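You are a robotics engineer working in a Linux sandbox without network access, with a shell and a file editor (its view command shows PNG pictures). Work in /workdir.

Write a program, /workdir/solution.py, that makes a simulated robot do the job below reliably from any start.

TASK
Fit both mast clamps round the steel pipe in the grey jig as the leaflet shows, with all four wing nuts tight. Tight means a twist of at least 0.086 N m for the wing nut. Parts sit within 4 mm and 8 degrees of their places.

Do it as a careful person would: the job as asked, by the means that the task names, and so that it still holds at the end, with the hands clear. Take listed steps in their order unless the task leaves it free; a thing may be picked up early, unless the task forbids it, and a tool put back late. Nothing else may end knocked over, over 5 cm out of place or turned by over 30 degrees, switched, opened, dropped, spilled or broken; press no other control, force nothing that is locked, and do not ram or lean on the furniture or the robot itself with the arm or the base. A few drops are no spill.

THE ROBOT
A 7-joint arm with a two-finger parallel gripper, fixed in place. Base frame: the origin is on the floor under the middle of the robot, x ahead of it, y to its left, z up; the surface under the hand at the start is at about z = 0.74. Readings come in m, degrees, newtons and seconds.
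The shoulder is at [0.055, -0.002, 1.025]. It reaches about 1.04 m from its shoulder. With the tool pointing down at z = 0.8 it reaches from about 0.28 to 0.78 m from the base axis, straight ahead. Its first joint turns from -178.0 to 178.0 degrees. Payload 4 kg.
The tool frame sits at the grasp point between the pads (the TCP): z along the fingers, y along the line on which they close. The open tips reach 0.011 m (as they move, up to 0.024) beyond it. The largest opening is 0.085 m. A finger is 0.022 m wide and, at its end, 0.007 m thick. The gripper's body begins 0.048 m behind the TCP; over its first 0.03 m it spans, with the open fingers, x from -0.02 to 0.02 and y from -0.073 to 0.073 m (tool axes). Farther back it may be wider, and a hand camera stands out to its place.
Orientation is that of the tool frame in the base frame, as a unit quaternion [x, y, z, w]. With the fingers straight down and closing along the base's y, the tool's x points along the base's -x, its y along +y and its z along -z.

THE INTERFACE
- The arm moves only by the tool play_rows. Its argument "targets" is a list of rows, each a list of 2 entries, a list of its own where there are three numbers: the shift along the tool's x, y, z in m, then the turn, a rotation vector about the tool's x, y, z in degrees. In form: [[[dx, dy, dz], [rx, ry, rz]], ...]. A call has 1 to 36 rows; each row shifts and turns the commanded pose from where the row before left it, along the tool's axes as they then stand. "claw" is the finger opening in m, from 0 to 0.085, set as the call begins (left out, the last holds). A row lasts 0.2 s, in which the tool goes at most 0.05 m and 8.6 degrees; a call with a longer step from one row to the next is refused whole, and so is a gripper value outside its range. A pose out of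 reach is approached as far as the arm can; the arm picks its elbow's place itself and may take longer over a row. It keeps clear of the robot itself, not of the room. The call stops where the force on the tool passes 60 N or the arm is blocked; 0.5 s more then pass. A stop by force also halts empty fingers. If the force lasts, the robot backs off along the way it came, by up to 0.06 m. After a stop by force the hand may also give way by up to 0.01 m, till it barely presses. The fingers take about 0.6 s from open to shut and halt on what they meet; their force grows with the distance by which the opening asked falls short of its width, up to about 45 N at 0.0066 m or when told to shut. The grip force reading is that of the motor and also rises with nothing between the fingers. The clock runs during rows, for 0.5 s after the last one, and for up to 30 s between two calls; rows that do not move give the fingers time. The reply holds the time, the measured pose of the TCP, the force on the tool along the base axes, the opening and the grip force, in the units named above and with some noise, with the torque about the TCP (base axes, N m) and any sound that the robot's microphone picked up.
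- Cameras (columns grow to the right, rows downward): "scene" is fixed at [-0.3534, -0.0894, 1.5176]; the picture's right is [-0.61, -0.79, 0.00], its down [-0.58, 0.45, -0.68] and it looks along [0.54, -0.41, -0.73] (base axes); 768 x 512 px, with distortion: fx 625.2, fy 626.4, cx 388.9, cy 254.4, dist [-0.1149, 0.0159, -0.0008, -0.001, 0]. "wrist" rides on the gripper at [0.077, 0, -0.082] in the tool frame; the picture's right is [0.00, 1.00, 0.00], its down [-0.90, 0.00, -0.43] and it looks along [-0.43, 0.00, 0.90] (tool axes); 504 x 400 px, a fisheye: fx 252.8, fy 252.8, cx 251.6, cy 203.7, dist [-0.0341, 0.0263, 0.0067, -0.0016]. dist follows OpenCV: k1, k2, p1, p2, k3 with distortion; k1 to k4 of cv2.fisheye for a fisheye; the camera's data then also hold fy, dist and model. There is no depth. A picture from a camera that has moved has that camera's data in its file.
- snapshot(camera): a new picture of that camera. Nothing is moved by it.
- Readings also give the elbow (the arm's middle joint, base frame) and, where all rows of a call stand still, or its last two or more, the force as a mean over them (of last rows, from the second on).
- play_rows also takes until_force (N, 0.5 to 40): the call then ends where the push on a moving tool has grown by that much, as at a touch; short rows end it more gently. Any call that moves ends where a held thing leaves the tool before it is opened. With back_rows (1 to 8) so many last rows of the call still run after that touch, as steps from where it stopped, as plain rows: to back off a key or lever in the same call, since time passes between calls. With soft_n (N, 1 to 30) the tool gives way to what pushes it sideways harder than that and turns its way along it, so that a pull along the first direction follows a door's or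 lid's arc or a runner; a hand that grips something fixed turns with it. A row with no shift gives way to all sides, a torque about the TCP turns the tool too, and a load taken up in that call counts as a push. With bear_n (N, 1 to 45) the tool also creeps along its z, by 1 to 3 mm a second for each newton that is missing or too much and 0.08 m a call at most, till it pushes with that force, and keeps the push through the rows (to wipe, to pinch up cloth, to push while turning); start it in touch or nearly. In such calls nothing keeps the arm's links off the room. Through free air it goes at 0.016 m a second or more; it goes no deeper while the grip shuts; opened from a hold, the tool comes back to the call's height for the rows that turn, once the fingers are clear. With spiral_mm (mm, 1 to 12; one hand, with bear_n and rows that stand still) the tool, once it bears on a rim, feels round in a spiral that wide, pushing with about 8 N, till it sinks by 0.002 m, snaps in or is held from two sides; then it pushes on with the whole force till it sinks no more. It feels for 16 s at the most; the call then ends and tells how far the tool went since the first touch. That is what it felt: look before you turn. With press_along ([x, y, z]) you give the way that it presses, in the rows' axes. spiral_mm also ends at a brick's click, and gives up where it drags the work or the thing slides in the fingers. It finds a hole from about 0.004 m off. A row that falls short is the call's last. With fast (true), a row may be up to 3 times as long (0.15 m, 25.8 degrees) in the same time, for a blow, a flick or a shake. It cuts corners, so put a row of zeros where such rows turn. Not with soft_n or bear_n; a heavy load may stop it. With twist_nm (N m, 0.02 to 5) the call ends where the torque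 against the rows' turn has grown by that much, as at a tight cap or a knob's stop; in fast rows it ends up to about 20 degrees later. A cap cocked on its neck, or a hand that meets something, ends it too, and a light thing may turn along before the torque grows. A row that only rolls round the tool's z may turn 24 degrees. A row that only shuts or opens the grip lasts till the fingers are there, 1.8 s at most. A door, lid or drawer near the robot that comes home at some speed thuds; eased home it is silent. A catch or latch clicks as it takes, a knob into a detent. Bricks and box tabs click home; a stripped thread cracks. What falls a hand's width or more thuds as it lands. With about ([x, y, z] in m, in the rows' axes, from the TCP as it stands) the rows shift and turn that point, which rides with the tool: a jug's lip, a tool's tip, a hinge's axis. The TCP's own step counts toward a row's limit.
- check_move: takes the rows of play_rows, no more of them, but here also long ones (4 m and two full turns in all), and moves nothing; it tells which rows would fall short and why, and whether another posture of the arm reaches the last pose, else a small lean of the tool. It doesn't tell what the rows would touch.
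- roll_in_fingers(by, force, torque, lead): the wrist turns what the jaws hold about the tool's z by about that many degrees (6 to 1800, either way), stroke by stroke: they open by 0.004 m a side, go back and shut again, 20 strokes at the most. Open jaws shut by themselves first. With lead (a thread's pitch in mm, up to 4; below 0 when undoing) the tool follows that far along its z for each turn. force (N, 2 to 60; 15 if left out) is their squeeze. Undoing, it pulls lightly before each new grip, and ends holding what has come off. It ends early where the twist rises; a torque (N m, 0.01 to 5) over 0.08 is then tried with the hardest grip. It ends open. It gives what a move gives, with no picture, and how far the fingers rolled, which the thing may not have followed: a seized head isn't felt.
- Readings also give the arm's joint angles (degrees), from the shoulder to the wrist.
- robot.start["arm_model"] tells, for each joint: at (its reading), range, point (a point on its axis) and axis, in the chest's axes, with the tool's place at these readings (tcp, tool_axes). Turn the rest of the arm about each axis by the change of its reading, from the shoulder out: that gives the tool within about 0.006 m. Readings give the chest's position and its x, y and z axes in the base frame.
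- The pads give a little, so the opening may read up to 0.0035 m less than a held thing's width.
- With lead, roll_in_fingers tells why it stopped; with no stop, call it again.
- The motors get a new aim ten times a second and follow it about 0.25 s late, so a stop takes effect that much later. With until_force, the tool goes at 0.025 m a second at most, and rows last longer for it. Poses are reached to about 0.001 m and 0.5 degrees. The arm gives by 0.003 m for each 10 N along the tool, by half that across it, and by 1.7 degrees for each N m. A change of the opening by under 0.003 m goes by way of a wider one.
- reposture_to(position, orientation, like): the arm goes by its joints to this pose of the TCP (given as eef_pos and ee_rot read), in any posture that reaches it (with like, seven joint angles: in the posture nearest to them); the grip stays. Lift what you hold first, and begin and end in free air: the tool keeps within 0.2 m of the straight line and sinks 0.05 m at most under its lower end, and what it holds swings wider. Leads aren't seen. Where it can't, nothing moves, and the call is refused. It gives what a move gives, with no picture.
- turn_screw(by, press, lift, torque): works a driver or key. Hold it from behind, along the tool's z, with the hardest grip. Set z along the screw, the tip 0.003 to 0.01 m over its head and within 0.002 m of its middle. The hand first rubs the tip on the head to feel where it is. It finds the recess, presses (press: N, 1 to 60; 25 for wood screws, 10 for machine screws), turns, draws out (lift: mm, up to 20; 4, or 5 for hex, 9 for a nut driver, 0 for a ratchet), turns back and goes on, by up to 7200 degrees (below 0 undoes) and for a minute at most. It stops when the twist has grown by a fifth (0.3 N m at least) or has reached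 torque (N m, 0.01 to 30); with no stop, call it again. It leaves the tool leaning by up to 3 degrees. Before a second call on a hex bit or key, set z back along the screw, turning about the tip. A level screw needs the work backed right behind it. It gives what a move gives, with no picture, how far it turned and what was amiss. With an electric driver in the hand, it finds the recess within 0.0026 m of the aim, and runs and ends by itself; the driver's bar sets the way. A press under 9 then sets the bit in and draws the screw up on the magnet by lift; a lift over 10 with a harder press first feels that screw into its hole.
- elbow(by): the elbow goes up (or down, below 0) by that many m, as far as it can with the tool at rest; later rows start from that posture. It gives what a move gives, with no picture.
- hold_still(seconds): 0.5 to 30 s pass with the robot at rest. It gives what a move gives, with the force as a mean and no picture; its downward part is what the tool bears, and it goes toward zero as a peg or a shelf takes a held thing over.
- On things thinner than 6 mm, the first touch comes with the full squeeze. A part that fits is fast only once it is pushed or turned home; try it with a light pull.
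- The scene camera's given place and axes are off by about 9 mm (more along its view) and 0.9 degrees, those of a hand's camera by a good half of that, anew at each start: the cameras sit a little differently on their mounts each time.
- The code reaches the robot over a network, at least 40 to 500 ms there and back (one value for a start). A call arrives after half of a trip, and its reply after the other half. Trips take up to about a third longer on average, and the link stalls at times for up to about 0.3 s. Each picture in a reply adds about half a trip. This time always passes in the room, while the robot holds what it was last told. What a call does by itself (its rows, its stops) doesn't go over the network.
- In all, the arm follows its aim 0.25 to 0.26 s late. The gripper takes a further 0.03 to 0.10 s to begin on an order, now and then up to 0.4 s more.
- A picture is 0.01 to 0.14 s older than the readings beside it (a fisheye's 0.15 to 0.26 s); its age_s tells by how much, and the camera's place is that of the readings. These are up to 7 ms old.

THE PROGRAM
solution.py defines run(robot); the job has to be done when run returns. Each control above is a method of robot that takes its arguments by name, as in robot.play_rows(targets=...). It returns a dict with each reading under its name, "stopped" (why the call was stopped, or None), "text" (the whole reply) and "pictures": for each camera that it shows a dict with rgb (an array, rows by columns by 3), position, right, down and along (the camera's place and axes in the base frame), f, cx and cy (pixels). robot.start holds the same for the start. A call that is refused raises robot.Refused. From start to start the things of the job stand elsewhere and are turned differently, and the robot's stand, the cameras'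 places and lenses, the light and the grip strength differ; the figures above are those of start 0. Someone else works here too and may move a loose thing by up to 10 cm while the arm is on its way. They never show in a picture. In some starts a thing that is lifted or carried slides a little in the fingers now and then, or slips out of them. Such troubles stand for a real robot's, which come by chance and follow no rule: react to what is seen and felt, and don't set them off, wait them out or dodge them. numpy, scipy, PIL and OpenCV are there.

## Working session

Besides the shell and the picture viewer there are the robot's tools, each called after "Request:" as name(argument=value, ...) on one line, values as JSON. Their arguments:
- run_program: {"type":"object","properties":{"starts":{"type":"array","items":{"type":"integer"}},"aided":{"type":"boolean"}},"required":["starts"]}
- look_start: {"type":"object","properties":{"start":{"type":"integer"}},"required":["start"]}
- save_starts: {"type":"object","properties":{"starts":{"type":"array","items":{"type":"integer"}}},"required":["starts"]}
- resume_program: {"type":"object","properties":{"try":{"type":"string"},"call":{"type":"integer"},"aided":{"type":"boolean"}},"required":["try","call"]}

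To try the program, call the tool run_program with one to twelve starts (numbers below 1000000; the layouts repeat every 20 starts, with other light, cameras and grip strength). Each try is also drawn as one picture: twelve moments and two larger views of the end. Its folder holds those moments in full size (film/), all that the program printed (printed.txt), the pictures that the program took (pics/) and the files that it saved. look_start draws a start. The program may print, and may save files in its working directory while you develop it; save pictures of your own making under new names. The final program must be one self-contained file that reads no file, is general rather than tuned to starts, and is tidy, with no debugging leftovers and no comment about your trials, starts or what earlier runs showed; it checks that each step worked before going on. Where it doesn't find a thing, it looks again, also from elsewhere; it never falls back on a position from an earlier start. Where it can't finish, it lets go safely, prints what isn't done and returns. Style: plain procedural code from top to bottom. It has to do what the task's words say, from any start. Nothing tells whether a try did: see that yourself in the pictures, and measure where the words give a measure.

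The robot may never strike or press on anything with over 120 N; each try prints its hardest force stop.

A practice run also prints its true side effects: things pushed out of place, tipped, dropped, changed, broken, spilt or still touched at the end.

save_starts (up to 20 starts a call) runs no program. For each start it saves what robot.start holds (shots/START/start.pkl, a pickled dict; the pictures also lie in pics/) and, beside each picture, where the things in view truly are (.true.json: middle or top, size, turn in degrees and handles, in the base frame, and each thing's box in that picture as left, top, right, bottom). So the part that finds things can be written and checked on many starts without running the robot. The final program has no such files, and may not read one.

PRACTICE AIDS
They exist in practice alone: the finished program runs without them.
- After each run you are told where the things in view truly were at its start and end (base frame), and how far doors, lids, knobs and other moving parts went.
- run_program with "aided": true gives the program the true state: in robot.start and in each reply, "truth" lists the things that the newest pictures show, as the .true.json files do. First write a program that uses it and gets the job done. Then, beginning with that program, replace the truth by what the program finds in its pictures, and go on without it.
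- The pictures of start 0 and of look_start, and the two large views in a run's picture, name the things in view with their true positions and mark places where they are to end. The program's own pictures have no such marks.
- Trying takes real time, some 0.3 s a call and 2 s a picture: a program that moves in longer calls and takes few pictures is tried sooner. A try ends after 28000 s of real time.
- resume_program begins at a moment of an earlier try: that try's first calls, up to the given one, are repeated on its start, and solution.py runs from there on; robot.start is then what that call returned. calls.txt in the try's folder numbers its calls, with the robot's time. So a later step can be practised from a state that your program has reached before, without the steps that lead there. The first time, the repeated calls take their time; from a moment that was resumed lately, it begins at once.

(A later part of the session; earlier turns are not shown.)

```bash
cd /workdir && cp /tmp/final_check.py solution.py && sed -n 1,700p /tmp/final_check.py
```

```text
"""Fits two mast clamps round a steel pipe in a jig: U-bolts, pipe, saddles, wing nuts."""
from itertools import product
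from types import SimpleNamespace

import cv2
import numpy as np
from scipy import ndimage, optimize
from scipy.spatial import ConvexHull, KDTree
from scipy.spatial.transform import Rotation

X, Y, UP = np.eye(3)

# What the program knows: the robot, its last reply, its commanded pose and the things found.
S = SimpleNamespace()


class Setback(Exception):
    """A step did not work out; it may be tried again."""


# ---------------------------------------------------------------- geometry

def unit(v):
    return v / (np.linalg.norm(v, axis=-1, keepdims=True) + 1e-12)


def heading(degrees):
    return np.array([np.cos(np.radians(degrees)), np.sin(np.radians(degrees)), 0.0])


def bearing(v):
    return np.degrees(np.arctan2(v[1], v[0]))


def wrap(degrees, period=360):
    return (degrees + period / 2) % period - period / 2


def spin(vector):
    """The rotation matrix of a rotation vector in degrees."""
    return Rotation.from_rotvec(np.radians(vector)).as_matrix()


def turn_between(R0, R1):
    """The rotation vector in degrees, in the axes of R0, that leads to R1."""
    return np.degrees(Rotation.from_matrix(R0.T @ R1).as_rotvec())


def turn_onto(a, b):
    """The shortest rotation vector in degrees from one direction to another."""
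    return unit(np.cross(a, b) + 1e-9 * X) * np.degrees(np.arccos(np.clip(a @ b, -1, 1)))


def inside(hull, points):
    """How far points lie inside a convex outline on the floor, given by the equations of its sides."""
    return -(points[..., :2] @ hull[:, :2].T + hull[:, 2]).max(-1)


def pointing_down(yaw, lean=0.0, toward=0.0):
    """Tool axes with x heading to yaw, the back of the hand then leaning toward a heading."""
    R = np.column_stack([heading(yaw), heading(yaw - 90), -UP])
    return spin(lean * heading(toward + 90)) @ R


# ---------------------------------------------------------------- the arm

def learn_arm(start):
    S.arm, S.chest = start["arm_model"], np.array(start["chest position"])
    point = np.array(S.arm["point"])
    S.shoulder = S.chest + [point[0][0], point[0][1], point[1][2]]
    S.upper_arm = np.linalg.norm(point[3] - point[1])
    S.forearm = np.linalg.norm(point[5] - point[3])
    S.hand_length = np.linalg.norm(S.arm["tcp"] - point[5])


def azimuth(p):
    return bearing(p - S.shoulder)


def radius(p):
    return np.linalg.norm((p - S.shoulder)[:2])


def forward(joints):
    """The pose of the tool at these joint angles."""
    p, R = np.array(S.arm["tcp"]), np.array(S.arm["tool_axes"]).T
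    for point, axis, angle in list(zip(S.arm["point"], S.arm["axis"], joints - np.array(S.arm["at"])))[::-1]:
        turn = spin(angle * np.array(axis))
        p, R = point + turn @ (p - point), turn @ R
    return S.chest + p, R


def posture(p, R):
    """The joint angles that reach a pose with the elbow up. The last three are the wrist's swing, bend and twist."""
    wrist = p - S.hand_length * R[:, 2] - S.shoulder
    stretch, out = np.linalg.norm(wrist), heading(bearing(wrist))
    rise = np.arcsin(wrist[2] / stretch)
    upper, lower = (np.arccos(min(1, max(-1, (stretch ** 2 + a ** 2 - b ** 2) / (2 * stretch * a))))
                    for a, b in ((S.upper_arm, S.forearm), (S.forearm, S.upper_arm)))
    x, y, z = (np.cos(rise - lower) * out + np.sin(rise - lower) * UP) @ R
    inward = (np.sin(rise - lower) * out - np.cos(rise - lower) * UP) @ R[:, 2]
    sideways = out[1] * R[0, 2] - out[0] * R[1, 2]
    sign = -1 if inward < -0.4 * np.hypot(x, y) else 1
    return np.degrees([np.arctan2(out[1], out[0]), np.pi / 2 - rise - upper, 0, upper + lower,
                       np.arctan2(sign * sideways, sign * inward), sign * np.arccos(z), np.arctan2(sign * y, sign * x)])


def twist_at(p, R):
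    return posture(p, R)[6]


def reachable(p, R):
    *_, elbow, _, bend, twist = posture(p, R)
    return 15 < elbow < 141 and -75 < bend < 112 and abs(twist) < (168 if bend > 20 else 135) and radius(p) > 0.28


def well_bent(joints):
    """Whether the wrist is so far from straight that a move from or to here cannot flip it over."""
    return joints[5] > 18 and abs(joints[4]) < 80


def with_twist(p, R, twist):
    """The tool axes R rolled so that the last joint reads this twist."""
    return R @ spin((twist_at(p, R) - twist) * UP)


def drawn_in(p, R):
    """The place p, moved along the arm's radius if that is needed to reach it."""
    out = heading(azimuth(p))
    for shift in sorted(np.arange(-0.3, 0.3, 0.005), key=abs):
        if reachable(p + shift * out, with_twist(p + shift * out, R, 0)):
            return p + shift * out
    return p


def measured():
    return np.array(S.reply["eef_pos"]), Rotation.from_quat(S.reply["ee_rot"]).as_matrix()


def joints_now():
    return np.array(S.reply["joint angles"])


def follow(poses, **options):
    """Leads the tool through these poses. Returns why it was stopped, or None."""
    for first in range(0, len(poses), 36):
        rows = []
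        for p, R in poses[first:first + 36]:
            rows.append([(S.R.T @ (p - S.p)).tolist(), turn_between(S.R, R).tolist()])
            S.p, S.R = p, R
        S.reply = S.robot.play_rows(targets=rows, **options)
        p, R = measured()
        if S.reply["stopped"] or "out of reach" in S.reply["text"]:
            S.p, S.R = p, R
            return S.reply["stopped"] or "fell short"
        if np.linalg.norm(p - S.p) > 0.012 or np.linalg.norm(turn_between(R, S.R)) > 4:
            return "fell short"
    return None


def must(stopped, unless=None):
    if stopped and not (unless and unless in stopped):
        raise Setback("a move was stopped: " + stopped)


def eased(count):
    """Fractions of a way, in about count even steps with a gentler first and last one."""
    steps = np.ones(max(1, int(np.ceil(count))))
    if len(steps) > 1:
        steps = np.r_[0.4, steps, 0.4]
    return np.cumsum(steps) / steps.sum()


def line(p0, R0, p1, R1, step=0.04):
    turn = turn_between(R0, R1)
    count = max(np.linalg.norm(p1 - p0) / step, np.linalg.norm(turn) / 8)
    return [(p0 + t * (p1 - p0), R0 @ spin(t * turn)) for t in eased(count)]


def unrolled(p, z):
    """Tool axes along z with x pointing away from the robot."""
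    x = unit(np.cross(z, heading(azimuth(p) + 90)))
    return np.column_stack([x, np.cross(z, x), z])


def arc(p0, R0, p1, R1):
    """Poses round the robot from one pose to another that keep the last joint in its range."""
    def winding(p, R):
        twist = twist_at(p, R)
        return twist + wrap(-turn_between(unrolled(p, R[:, 2]), R)[2] - twist)

    roll0, roll1 = winding(p0, R0), winding(p1, R1)
    if R0 is S.R:
        joints = joints_now()
        roll0 += 360 * round((joints[6] + joints[4] * np.cos(np.radians(joints[5])) - roll0) / 360)
    swing = wrap(azimuth(p1) - azimuth(p0))

    def pose(t):
        p = S.shoulder + (radius(p0) + t * (radius(p1) - radius(p0))) * heading(azimuth(p0) + t * swing)
        p[2] = p0[2] + t * (p1[2] - p0[2])
        z = spin(t * swing * UP) @ unit((1 - t) * R0[:, 2] + t * spin(-swing * UP) @ R1[:, 2])
        return p, unrolled(p, z) @ spin(-(roll0 + t * (roll1 - roll0)) * UP)

    fine = [pose(t) for t in np.linspace(0, 1, 21)]
    cost = np.cumsum([0] + [max(np.linalg.norm(b[0] - a[0]) / 0.042, np.linalg.norm(turn_between(a[1], b[1])) / 7.6) + 1e-9
                            for a, b in zip(fine, fine[1:])])
    return [pose(np.interp(t * cost[-1], cost, np.linspace(0, 1, 21))) for t in eased(cost[-1])]


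def move(p, R=None, step=0.04, **options):
    """Goes in a straight line."""
    return follow(line(S.p, S.R, p, S.R if R is None else R, step), **options)


def rest(rows=2, **options):
    return follow([(S.p, S.R)] * rows, **options)


def settle(p, R, within=0.0008):
    """Goes to a pose close by and takes out what the readings show to be missing."""
    must(follow(line(S.p, S.R, p, R) + [(p, R)]))
    for gain in (0.7, 0.5, 0.4):
        at, axes = measured()
        if np.linalg.norm((p - at) * [1, 1, 0.7]) < within and np.linalg.norm(turn_between(axes, R)) < 0.7:
            return
        pose = (S.p + gain * (p - at), S.R @ spin(gain * turn_between(axes, R)))
        must(follow(line(S.p, S.R, *pose) + [pose]))


def roll(degrees, feed=0.0, about=np.zeros(3), before=0, step=22.5, **options):
    """Rolls the tool round its z, through the point about, feeding it along z."""
    count = max(1, int(np.ceil(abs(degrees) / step)))
    poses = []
    for t in np.arange(1, count + 1) / count:
        R = S.R @ spin(t * degrees * UP)
        poses.append((S.p + S.R @ (about + t * feed * UP) - R @ about, R))
    return follow([(S.p, S.R)] * before + poses, **options)


def mean_force():
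    """The force on the tool at rest."""
    must(rest(3))
    text = S.reply["text"]
    if "mean force: [" not in text:
        return np.array(S.reply["ft_force"])
    return np.array(text.split("mean force: [")[1].split("]")[0].split(","), float)


def reposture(joints):
    """Goes to a posture by the joints, in pieces that keep the tool near a straight line."""
    pieces = int(np.abs(joints - joints_now()).max() / 55) + 1
    for like in np.linspace(joints_now(), joints, pieces + 1)[1:]:
        p, R = forward(like)
        S.reply = S.robot.reposture_to(position=p.tolist(), orientation=Rotation.from_matrix(R).as_quat().tolist(),
                                       like=like.tolist())
        S.p, S.R = measured()
        must(S.reply["stopped"])


def raise_elbow():
    """Undoes the drift of the elbow. With the upper arm near upright, that takes a move by the joints."""
    _, shoulder, swivel = joints_now()[:3]
    if abs(swivel) > 20 and shoulder > 12:
        S.reply = S.robot.elbow(by=0.3)
    elif abs(swivel) > 35 and S.p[2] > S.table + 0.15 and reachable(S.p, S.R):
        reposture(posture(S.p, S.R))


# ---------------------------------------------------------------- shapes
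# A thing has a kind, a place p and axes R. Its shape is a table of edge samples for finding it
# in pictures: point, tangent, the normals of the two faces that meet there, and a rod's radius.

PLATE_TOP, POST_TOP, POST_X = 0.011, 0.066, 0.052
LEG_Y, ROD, BOLT_LENGTH, BOLT_TIPS = 0.0285, 0.0039, 0.0763, 0.0877
PIPE_RADIUS, PIPE_AXIS = 0.024, 0.044
SADDLE_HEIGHT, SADDLE_TOP, HOLE = 0.024, 0.079, 0.0045
HUB_TOP = 0.0095
TRAY_FLOOR, TRAY_RIM, RAIL_TOP = 0.004, 0.013, 0.014
TRAY_HALF = {"tray": (0.1055, 0.1), "pipe tray": (0.1078, 0.102)}
LEAFLET_FOOT, LEAFLET_RIDGE = np.array([0, -0.093, 0.0]), np.array([0, 0.05, 0.265])


def samples(points, tangents, face_a, face_b, rod=0.0):
    points = np.asarray(points, float)
    columns = [np.broadcast_to(np.asarray(v, float), points.shape) for v in (points, unit(tangents), face_a, face_b)]
    return np.hstack(columns + [np.full((len(points), 1), rod)])


def edge(a, b, face_a, face_b, spacing, rod=0.0):
    a, b = np.array(a, float), np.array(b, float)
    count = max(1, round(np.linalg.norm(b - a) / spacing))
    return samples(a + ((np.arange(count) + 0.5) / count)[:, None] * (b - a), b - a, face_a, face_b, rod)


def circle(centre, size, count, u=X, v=Y, hole=False):
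    """The rim of a disc whose face looks along u x v, or that of a hole."""
    angle = 2 * np.pi * (np.arange(count)[:, None] + 0.5) / count
    out, face = np.cos(angle) * u + np.sin(angle) * v, np.cross(u, v)
    return samples(centre + size * out, np.cross(face, out), face, -face if hole else out)


def rod_sides(a, b, size, spacing):
    return np.vstack([edge(a, b, 0, 0, spacing, side * size) for side in (1, -1)])


def rectangle(centre, half_x, half_y, spacing, face=UP, cut=0.0):
    """The rim of a block's upper or lower face, without the last bit at the corners."""
    sides = ((X, half_x, Y, half_y), (-X, half_x, Y, half_y), (Y, half_y, X, half_x), (-Y, half_y, X, half_x))
    return np.vstack([edge(centre + out * far - along * (half - cut), centre + out * far + along * (half - cut),
                           face, out, spacing) for out, far, along, half in sides])


def jig_edges():
    """Origin on the table under its middle, x along the pipe."""
    return np.vstack([rectangle(PLATE_TOP * UP, 0.11, 0.055, 0.006, cut=0.002),
                      rectangle(0 * UP, 0.11, 0.055, 0.012, -UP, cut=0.002)])


def tray_edges(half_x, half_y):
    """Origin on the table under its middle. Its outline is the rim on the far sides and the foot on the near ones."""
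    rim = rectangle(0.011 * UP, half_x + 0.0005, half_y + 0.0005, 0.006, cut=0.012)
    foot = rectangle(0.003 * UP, half_x - 0.001, half_y - 0.001, 0.006, cut=0.012)
    rim[:, 6:9] = rim[:, 9:12] = 0.3 * UP - rim[:, 9:12]
    foot[:, 6:9] = foot[:, 9:12] = foot[:, 9:12] - 0.3 * UP
    return np.vstack([rim, foot])


def leaflet_edges():
    """Origin on the table under its middle, y away from the robot."""
    corners = LEAFLET_FOOT + np.array([[-0.21], [0.21]]) * X
    rise = LEAFLET_RIDGE - LEAFLET_FOOT
    return np.vstack([edge(*corners, UP, -Y, 0.01)] + [edge(c, c + 0.8 * rise, UP, -Y, 0.01) for c in corners])


def bolt_line(count):
    """Points on the centre line of a U-bolt's bend, with their tangents."""
    angle = np.pi * (np.arange(count)[:, None] + 0.5) / count
    out = np.cos(angle) * Y - np.sin(angle) * UP
    return (LEG_Y + ROD - BOLT_LENGTH) * UP + LEG_Y * out, np.cross(X, out)


def bolt_edges():
    """Origin between its tips, y across the legs, z out of the tips."""
    parts = [samples(*bolt_line(22), 0, 0, side * ROD) for side in (1, -1)]
    for tip in (LEG_Y * Y, -LEG_Y * Y):
        parts += [rod_sides(tip, tip + (LEG_Y + ROD - BOLT_LENGTH) * UP, ROD, 0.004), circle(tip, 0.0036, 12)]
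    return np.vstack(parts)


def pipe_ends():
    return np.vstack([circle(0.09 * X, PIPE_RADIUS, 36, Y, UP), circle(-0.09 * X, PIPE_RADIUS, 36, UP, Y)])


def pipe_edges():
    """Origin in its middle, x along it."""
    return np.vstack([rod_sides(-0.09 * X, 0.09 * X, PIPE_RADIUS, 0.006), pipe_ends()])


def saddle_edges():
    """Origin in the middle of its top, x along it."""
    parts = []
    wall = np.array([[-41, -2], [-41, -16], [-31, -24], [-20, -24], [-12, -15], [0, -12],
                     [12, -15], [20, -24], [31, -24], [41, -16], [41, -2]]) / 1000
    for side in (1, -1):
        parts += [edge([-0.04, side * 0.014, -0.0005], [0.04, side * 0.014, -0.0005], UP, side * Y, 0.003),
                  edge([side * 0.041, -0.012, 0], [side * 0.041, 0.012, 0], UP, -UP, 0.002),
                  circle(side * LEG_Y * X, HOLE, 16, hole=True)]
        corners = np.insert(wall, 1, side * 0.014, axis=1)
        parts += [edge(a, b, side * Y - 0.2 * UP, side * Y - 0.2 * UP, 0.004) for a, b in zip(corners, corners[1:])]
    return np.vstack(parts)


def nut_edges():
    """Origin in the middle of its foot, x along the wings."""
    foot = circle(0 * UP, 0.008, 20, Y, X)
    foot[:, 11] = 0.15
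    parts = [circle(HUB_TOP * UP, 0.004, 20, hole=True), circle(HUB_TOP * UP, 0.0064, 20), foot]
< truncated lines 378-408 >
...1), repeat=2)]
    legs = [y * LEG_Y * Y - depth * UP for y in (1, -1) for depth in np.linspace(0, 0.044, 13)]
    saddle = block((-0.041, -0.014, -SADDLE_HEIGHT), (0.041, 0.014, 0), 0.004)
    arch = np.interp(abs(saddle[:, 0]), [0, 0.012, 0.02, 0.031, 0.041], [-0.012, -0.015, -0.025, -0.025, -0.016])
    wings = block((-0.019, -0.0015, 0.003), (0.019, 0.0015, 0.019), 0.003)
    wings = wings[(abs(wings[:, 0]) > 0.006 + 0.6 * (wings[:, 2] - 0.01)) & (abs(wings[:, 0]) < 0.008 + wings[:, 2])]
    hub = [circle(z * UP, size, 16)[:, :3] for z, size in ((0, 0.008), (0.005, 0.0072), (HUB_TOP, 0.0064))]
    slope = np.linspace(LEAFLET_FOOT, LEAFLET_RIDGE, 30) + np.linspace(-0.21, 0.21, 43)[:, None, None] * X
    shapes = {"jig": [block((-0.11, -0.055, 0), (0.11, 0.055, PLATE_TOP), 0.006)] + posts,
              "bolt": [tube(*bolt_line(24), ROD, 8), tube(np.array(legs), UP, ROD, 8)],
              "pipe": [circle(x * X, PIPE_RADIUS, 30, Y, UP)[:, :3] for x in np.linspace(-0.09, 0.09, 37)],
              "saddle": [saddle[saddle[:, 2] >= arch]], "nut": [wings] + hub, "leaflet": [slope.reshape(-1, 3)]}
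    for kind, (x, y) in TRAY_HALF.items():
        shapes[kind] = [rectangle(z * UP, x - inset, y - inset, 0.003)[:, :3]
                        for z, inset in product((0.007, TRAY_RIM), (0, 0.003))]
        shapes[kind].append(block((-x, -y, TRAY_FLOOR), (x, y, TRAY_FLOOR), 0.008))
    shapes["pipe tray"] += [block((-0.095, y - 0.002, RAIL_TOP), (0.095, y + 0.002, RAIL_TOP), 0.004)
                            for y in (0.0225, 0.0655)]
    return {kind: np.vstack(parts) for kind, parts in shapes.items()}


SOLID = solids()


def thing(kind, p, R):
    return SimpleNamespace(kind=kind, p=np.array(p, float), R=R, score=0.0, place=None, rank=0, snags=[])


def copy_of(item):
    return thing(item.kind, item.p, item.R)


def body(item):
    return item.p + SOLID[item.kind] @ item.R.T


def finger_tip(opening):
    """How far the finger tips reach beyond the TCP."""
    return 0.011 + np.sqrt(0.05715 ** 2 - (opening / 2 - 0.0052) ** 2) - 0.0433


def hand_boxes(opening):
    """The hand as boxes in the tool's axes, each as its lowest and highest corner. The fingers come first."""
    tip, y = finger_tip(opening), opening / 2
    finger = np.array([[[-0.011, y, tip - 0.016], [0.011, y + 0.0075, tip]],
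                       [[-0.011, y, tip - 0.030], [0.011, y + 0.016, tip - 0.016]],
                       [[-0.014, y, tip - 0.040], [0.014, y + 0.025, tip - 0.030]],
                       [[-0.020, y - 0.004, tip - 0.062], [0.020, y + 0.033, tip - 0.040]],
                       [[-0.020, 0.005, -0.100], [0.020, max(0.066, y + 0.032), tip - 0.062]]])
    other = np.sort(finger * [1, -1, 1], axis=1)
    body = [[[-0.038, -0.043, -0.160], [0.038, 0.043, -0.064]],
            [[0.030, -0.020, -0.112], [0.098, 0.020, -0.066]],
            [[-0.065, -0.048, -0.200], [0.085, 0.048, -0.105]],
            [[-0.050, -0.050, -0.360], [0.050, 0.050, -0.200]]]
    return np.concatenate([np.stack([finger, other], axis=1).reshape(-1, 2, 3), body])


# ---------------------------------------------------------------- pictures

def make_view(picture, reply):
    """A wrist picture with its colour measures and the pose of the tool that took it."""
    view = SimpleNamespace(lens=picture, opening=reply["opening"], tcp=np.array(reply["eef_pos"]),
                           tool=Rotation.from_quat(reply["ee_rot"]).as_matrix())
    u, _, v = np.linalg.svd(np.column_stack([picture["right"], picture["down"], picture["along"]]))
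    view.axes = u @ v
    red, green, blue = np.log(picture["rgb"].astype(np.float32) + 10).transpose(2, 0, 1)
    view.colour = np.dstack([(red + green + blue) / 3, red - green, green - blue])
    return with_slopes(view)


def with_slopes(view):
    view.slopes = {}
    for blur in (1.0, 2.0):
        smooth = cv2.GaussianBlur(view.colour * CHANNEL_WEIGHT, (0, 0), blur) * blur / 8
        dx, dy = cv2.Sobel(smooth, -1, 1, 0), cv2.Sobel(smooth, -1, 0, 1)
        view.slopes[blur] = np.dstack([(dx * dx).sum(2), (dx * dy).sum(2), (dy * dy).sum(2)])
    return view


CHANNEL_WEIGHT = np.array([0.7, 1.0, 1.4], np.float32)


def mask_hand(view):
    """Marks the pixels that show the room: inside the lens's circle and not covered by the hand."""
    height, width = view.colour.shape[:2]
    hidden = np.zeros((height, width), np.uint8)
    grid = np.array(list(product(np.linspace(0, 1, 4), repeat=3)))
    for low, high in hand_boxes(view.opening)[:11]:
        corners = project(view, view.tcp + (low + grid * (high - low)) @ view.tool.T)
        cv2.fillConvexPoly(hidden, cv2.convexHull(np.round(corners).astype(np.int32)), 1)
    margin = 3 if S.calibrated else 31
    view.free = 1 - cv2.dilate(hidden, np.ones((margin, margin), np.uint8))
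    rows, columns = np.mgrid[:height, :width]
    view.free[np.hypot(columns - view.lens["cx"], rows - view.lens["cy"]) > 1.12 * view.lens["f"]] = 0
    view.free[:2], view.free[-2:], view.free[:, :2], view.free[:, -2:] = 0, 0, 0, 0
    return view


def covered(view, items):
    """The pixels that these things cover."""
    mask = np.zeros(view.free.shape, np.uint8)
    for item in items:
        points = body(item)
        size = {"leaflet": 0.009, "jig": 0.006}.get(item.kind, 0.004)
        sizes = np.ceil(size * view.lens["f"] / np.linalg.norm(points - eye(view), axis=1))
        for pixel, size in zip(np.round(project(view, points)).astype(int).tolist(), sizes.astype(int).tolist()):
            cv2.circle(mask, pixel, size, 1, -1)
    return mask


def without(view, items):
    """The view with these things masked."""
    return SimpleNamespace(**{**vars(view), "free": view.free * (1 - covered(view, items))})


def look():
    """Takes a wrist picture with the arm at rest."""
    must(rest(1))
    shot = S.robot.snapshot(camera="wrist")
    view = mask_hand(make_view(shot["pictures"]["wrist"], S.reply))
    return without(view, [carried(S.held)]) if S.held else view


def eye(view):
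    return view.tcp + view.axes @ S.mount[:3]


def project(view, points):
    x, y, z = np.moveaxis((points - eye(view)) @ (view.axes @ Rotation.from_rotvec(S.mount[3:]).as_matrix()), -1, 0)
    off_axis = np.hypot(x, y) + 1e-12
    angle = np.minimum(np.arctan2(off_axis, z), 1.4)
    scale = angle * np.polyval([*view.lens["dist"][::-1], 1], angle ** 2) / off_axis
    return np.stack([view.lens["cx"] + view.lens["f"] * scale * x, view.lens["cy"] + view.lens["fy"] * scale * y], -1)


def pick_pixels(image, pixels, mode=cv2.INTER_LINEAR):
    grid = pixels.astype(np.float32).reshape(-1, pixels.shape[-2], 2)
    return cv2.remap(image, grid, None, mode).reshape(pixels.shape[:-1] + image.shape[2:])


def outline(view, item, edges):
    """The edge points of a thing that show in a view (in its own axes), their pixels and normals there."""
    to_eye = (eye(view) - item.p) @ item.R - edges[:, :3]
    sideways, rod = np.cross(edges[:, 3:6], to_eye), edges[:, 12:]
    sine = np.clip(rod / (np.linalg.norm(sideways, axis=1, keepdims=True) + 1e-9), -1, 1)
    sideways, to_eye = unit(sideways), unit(to_eye)
    points = edges[:, :3] + rod * (np.sqrt(1 - sine ** 2) * sideways + sine * np.cross(sideways, edges[:, 3:6]))
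    shows = np.maximum((edges[:, 6:9] * to_eye).sum(1), (edges[:, 9:12] * to_eye).sum(1)) >= 0
    shows &= np.abs((edges[:, 3:6] * to_eye).sum(1)) < 0.93
    points, tangents = points[shows], edges[shows, 3:6]
    pixels = project(view, item.p + points @ item.R.T)
    along = unit(project(view, item.p + (points + 1e-4 * tangents) @ item.R.T) - pixels)
    return points, pixels, along[:, ::-1] * [1, -1]


def edge_match(view, pixels, normals, blur):
    """For each pixel: how well an edge with this normal is there (0 to 1), and whether it can be seen."""
    xx, xy, yy = np.moveaxis(pick_pixels(view.slopes[blur], pixels), -1, 0)
    nx, ny = normals.T
    across = np.maximum(xx * nx * nx + 2 * xy * nx * ny + yy * ny * ny, 0)
    seen = pick_pixels(view.free, pixels, cv2.INTER_NEAREST)
    return seen * np.tanh(np.sqrt(across) / 0.07) * (across / (xx + yy + 1e-9)) ** 2, seen


def agreement(views, item, shifts=np.zeros((1, 3)), blur=1.0, edges=None):
    """How well a thing's edges show in the views (0 to 1), for each of several shifts of it."""
    total, count = np.zeros(len(shifts)), np.zeros(len(shifts))
    for view in views:
        points, _, normals = outline(view, item, EDGES[item.kind] if edges is None else edges)
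        match, seen = edge_match(view, project(view, item.p + points @ item.R.T + shifts[:, None]), normals, blur)
        total += match.sum(1)
        count += np.maximum(seen.sum(1), 0.5 * len(points) / len(views))
    return total / count


def edge_offsets(view, pixels, normals, reach):
    """How far along each normal the nearest strong edge lies, in pixels, and how much to trust it."""
    steps = np.arange(-reach - 2, reach + 2.1, 0.5)
    profile = pick_pixels(view.colour, pixels[:, None] + steps[:, None] * normals[:, None], cv2.INTER_CUBIC)
    slope = np.linalg.norm(ndimage.gaussian_filter1d(profile * CHANNEL_WEIGHT, 1.2, axis=1, order=1), axis=2) * 2
    peak = (slope >= np.roll(slope, 1, 1)) & (slope >= np.roll(slope, -1, 1)) & (np.abs(steps) <= reach)
    merit = peak * np.tanh(slope / 0.12) * np.exp(-(steps / reach) ** 2)
    row, best = np.arange(len(pixels)), np.clip(merit.argmax(1), 1, len(steps) - 2)
    before, at, after = slope[row, best - 1], slope[row, best], slope[row, best + 1]
    offset = steps[best] + 0.25 * np.clip((after - before) / (2 * at - before - after + 1e-9), -1, 1)
    found = pixels + offset[:, None] * normals
    return offset, (merit[row, best] > 0) * edge_match(view, found, normals, 1.0)[0]


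def fit_edges(views, item, freedom, reaches=(4, 3, 2, 1.5, 1.5), edges=None, mount=None):
    """Moves a thing so that its edges lie on those in the views. Each row of freedom is a way it may
    move, as large as is likely: a shift in m and a turn in degrees. With mount, the camera may move too."""
    edges = EDGES[item.kind] if edges is None else edges
    p, R, mount0, ways = item.p, item.R, S.mount, len(freedom)

    def apply(x):
        change = x[:ways] @ freedom
        item.p, item.R = p + change[:3], spin(change[3:]) @ R
        if mount is not None:
            S.mount = mount0 + x[ways:] * mount

    x = np.zeros(ways + (0 if mount is None else 6))
    for reach in reaches:
        pairs = []
        for view in views:
            points, pixels, normals = outline(view, item, edges)
            offset, trust = edge_offsets(view, pixels, normals, reach)
            pairs.append((view, points, normals, pixels + offset[:, None] * normals, trust))
        trust = np.concatenate([pair[4] for pair in pairs])

        def misses(x):
            apply(x)
            return np.concatenate([((project(view, item.p + points @ item.R.T) - found) * normals).sum(1)
                                   for view, points, normals, found, _ in pairs])

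        miss = misses(x)
        slope = np.column_stack([(misses(x + 0.01 * way) - miss) / 0.01 for way in np.eye(len(x))])
        step = np.zeros(len(x))
        for _ in range(5):
            weight = trust / (1 + ((miss + slope @ step) / (0.35 * reach)) ** 2)
            step = -np.linalg.solve(slope.T * weight @ slope + np.eye(len(x)), slope.T * weight @ miss + x)
        x = x + step
        apply(x)
    item.score = agreement(views, item, edges=edges)[0]
    return item


def loose(across=0.01, up=0.0, yaw=5.0, tilt=0.0):
    """The freedom of a thing that lies somewhere."""
    sizes = np.array([across, across, up, tilt, tilt, yaw])
    return np.diag(sizes)[sizes > 0]


# ---------------------------------------------------------------- finding things

# For each kind: its colour, the map's cell size, the turn after which it looks the same, the least score to believe.
LOOKS = {"jig": ("grey", 0.005, 180, 0.4), "leaflet": ("grey", 0.008, 360, 0.3),
         "tray": ("red", 0.005, 180, 0.3), "pipe tray": ("red", 0.005, 180, 0.3),
         "pipe": ("grey", 0.004, 180, 0.3), "bolt": ("brass", 0.002, 360, 0.35),
         "saddle": ("brass", 0.003, 180, 0.35), "nut": ("brass", 0.002, 180, 0.2)}
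# The ways a part can rest, the usual one first, and how many of them a fall may end in.
RESTS = {"bolt": [spin(90 * Y), spin(90 * Y) @ spin(180 * UP)],
         "saddle": [spin(turn) for turn in (0 * X, 180 * X, 90 * X, -90 * X, 90 * Y, -90 * Y)],
         "nut": [spin(turn * X) for turn in (0, 90, -90, 123, -123, 180)]}
FALLS = {"saddle": 4, "nut": 6}


def learn_wood(views):
    colours = np.vstack([view.colour[view.free > 0] for view in views])
    S.wood = np.median(colours[(colours[:, 2] > 0.15) & (colours[:, 1] > 0) & (colours[:, 1] < 0.45)], axis=0)


def stuff(view, name):
    """How much each pixel looks like brass, red, grey, cloth or bare wood (0 to 1)."""
    _, red, yellow = np.moveaxis(cv2.GaussianBlur(view.colour, (0, 0), 0.8) - S.wood, -1, 0)
    cloth = (red < -0.5) | (yellow < -0.6)
    measure = {"brass": (yellow + 0.33 * np.maximum(red, 0) - 0.05) / 0.15 - 9 * cloth, "red": (red - 0.2) / 0.15,
               "grey": -(red + yellow + 0.2) / 0.15 - 99 * cloth, "cloth": 1.0 * cloth,
               "wood": (0.2 - np.hypot(red, yellow)) / 0.05}[name]
    image = np.clip(measure, 0, 1).astype(np.float32)
    if name == "red":
        for patch in cv2.findContours((image > 0.5).astype(np.uint8), cv2.RETR_EXTERNAL, cv2.CHAIN_APPROX_SIMPLE)[0]:
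            cv2.fillConvexPoly(image, cv2.convexHull(patch), 1)
    return image


def table_grid(centre, half, cell, z):
    steps = np.arange(-half, half + cell / 2, cell)
    x, y = np.meshgrid(centre[0] + steps, centre[1] + steps)
    return np.dstack([x, y, np.full_like(x, z)])


def mosaic(views, images, grid):
    """The images merged into one map from above; also where anything of it was seen."""
    total, weights = 0, 1e-9
    for view, image in zip(views, images):
        pixels, ray = project(view, grid), eye(view) - grid
        weight = pick_pixels(view.free, pixels, cv2.INTER_NEAREST) * (ray[..., 2] / (ray ** 2).sum(-1)) ** 4
        total, weights = total + weight * pick_pixels(image, pixels), weights + weight
    return (total / weights).astype(np.float32), weights > 1e-3


def leaflet_pattern(yaw, cell):
    """A pattern that answers to the leaflet's foot: pale behind it, but not before it or beside it."""
    x, y, _ = np.moveaxis((table_grid((0, 0), 0.3, cell, 0) @ spin(yaw * UP)) - LEAFLET_FOOT, -1, 0)
    x, behind = abs(x), (y > 0) & (y < 0.05)
    parts = ((x < 0.21) & behind, 1), ((x < 0.21) & (y < 0) & (y > -0.03), -1), ((x > 0.22) & (x < 0.27) & behind, -1)
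    return sum(sign * part / part.sum() for part, sign in parts).astype(np.float32)


def footprint(points, cell):
    """A pattern that answers to a patch of this shape with nothing like it round about."""
    ring = 3
```

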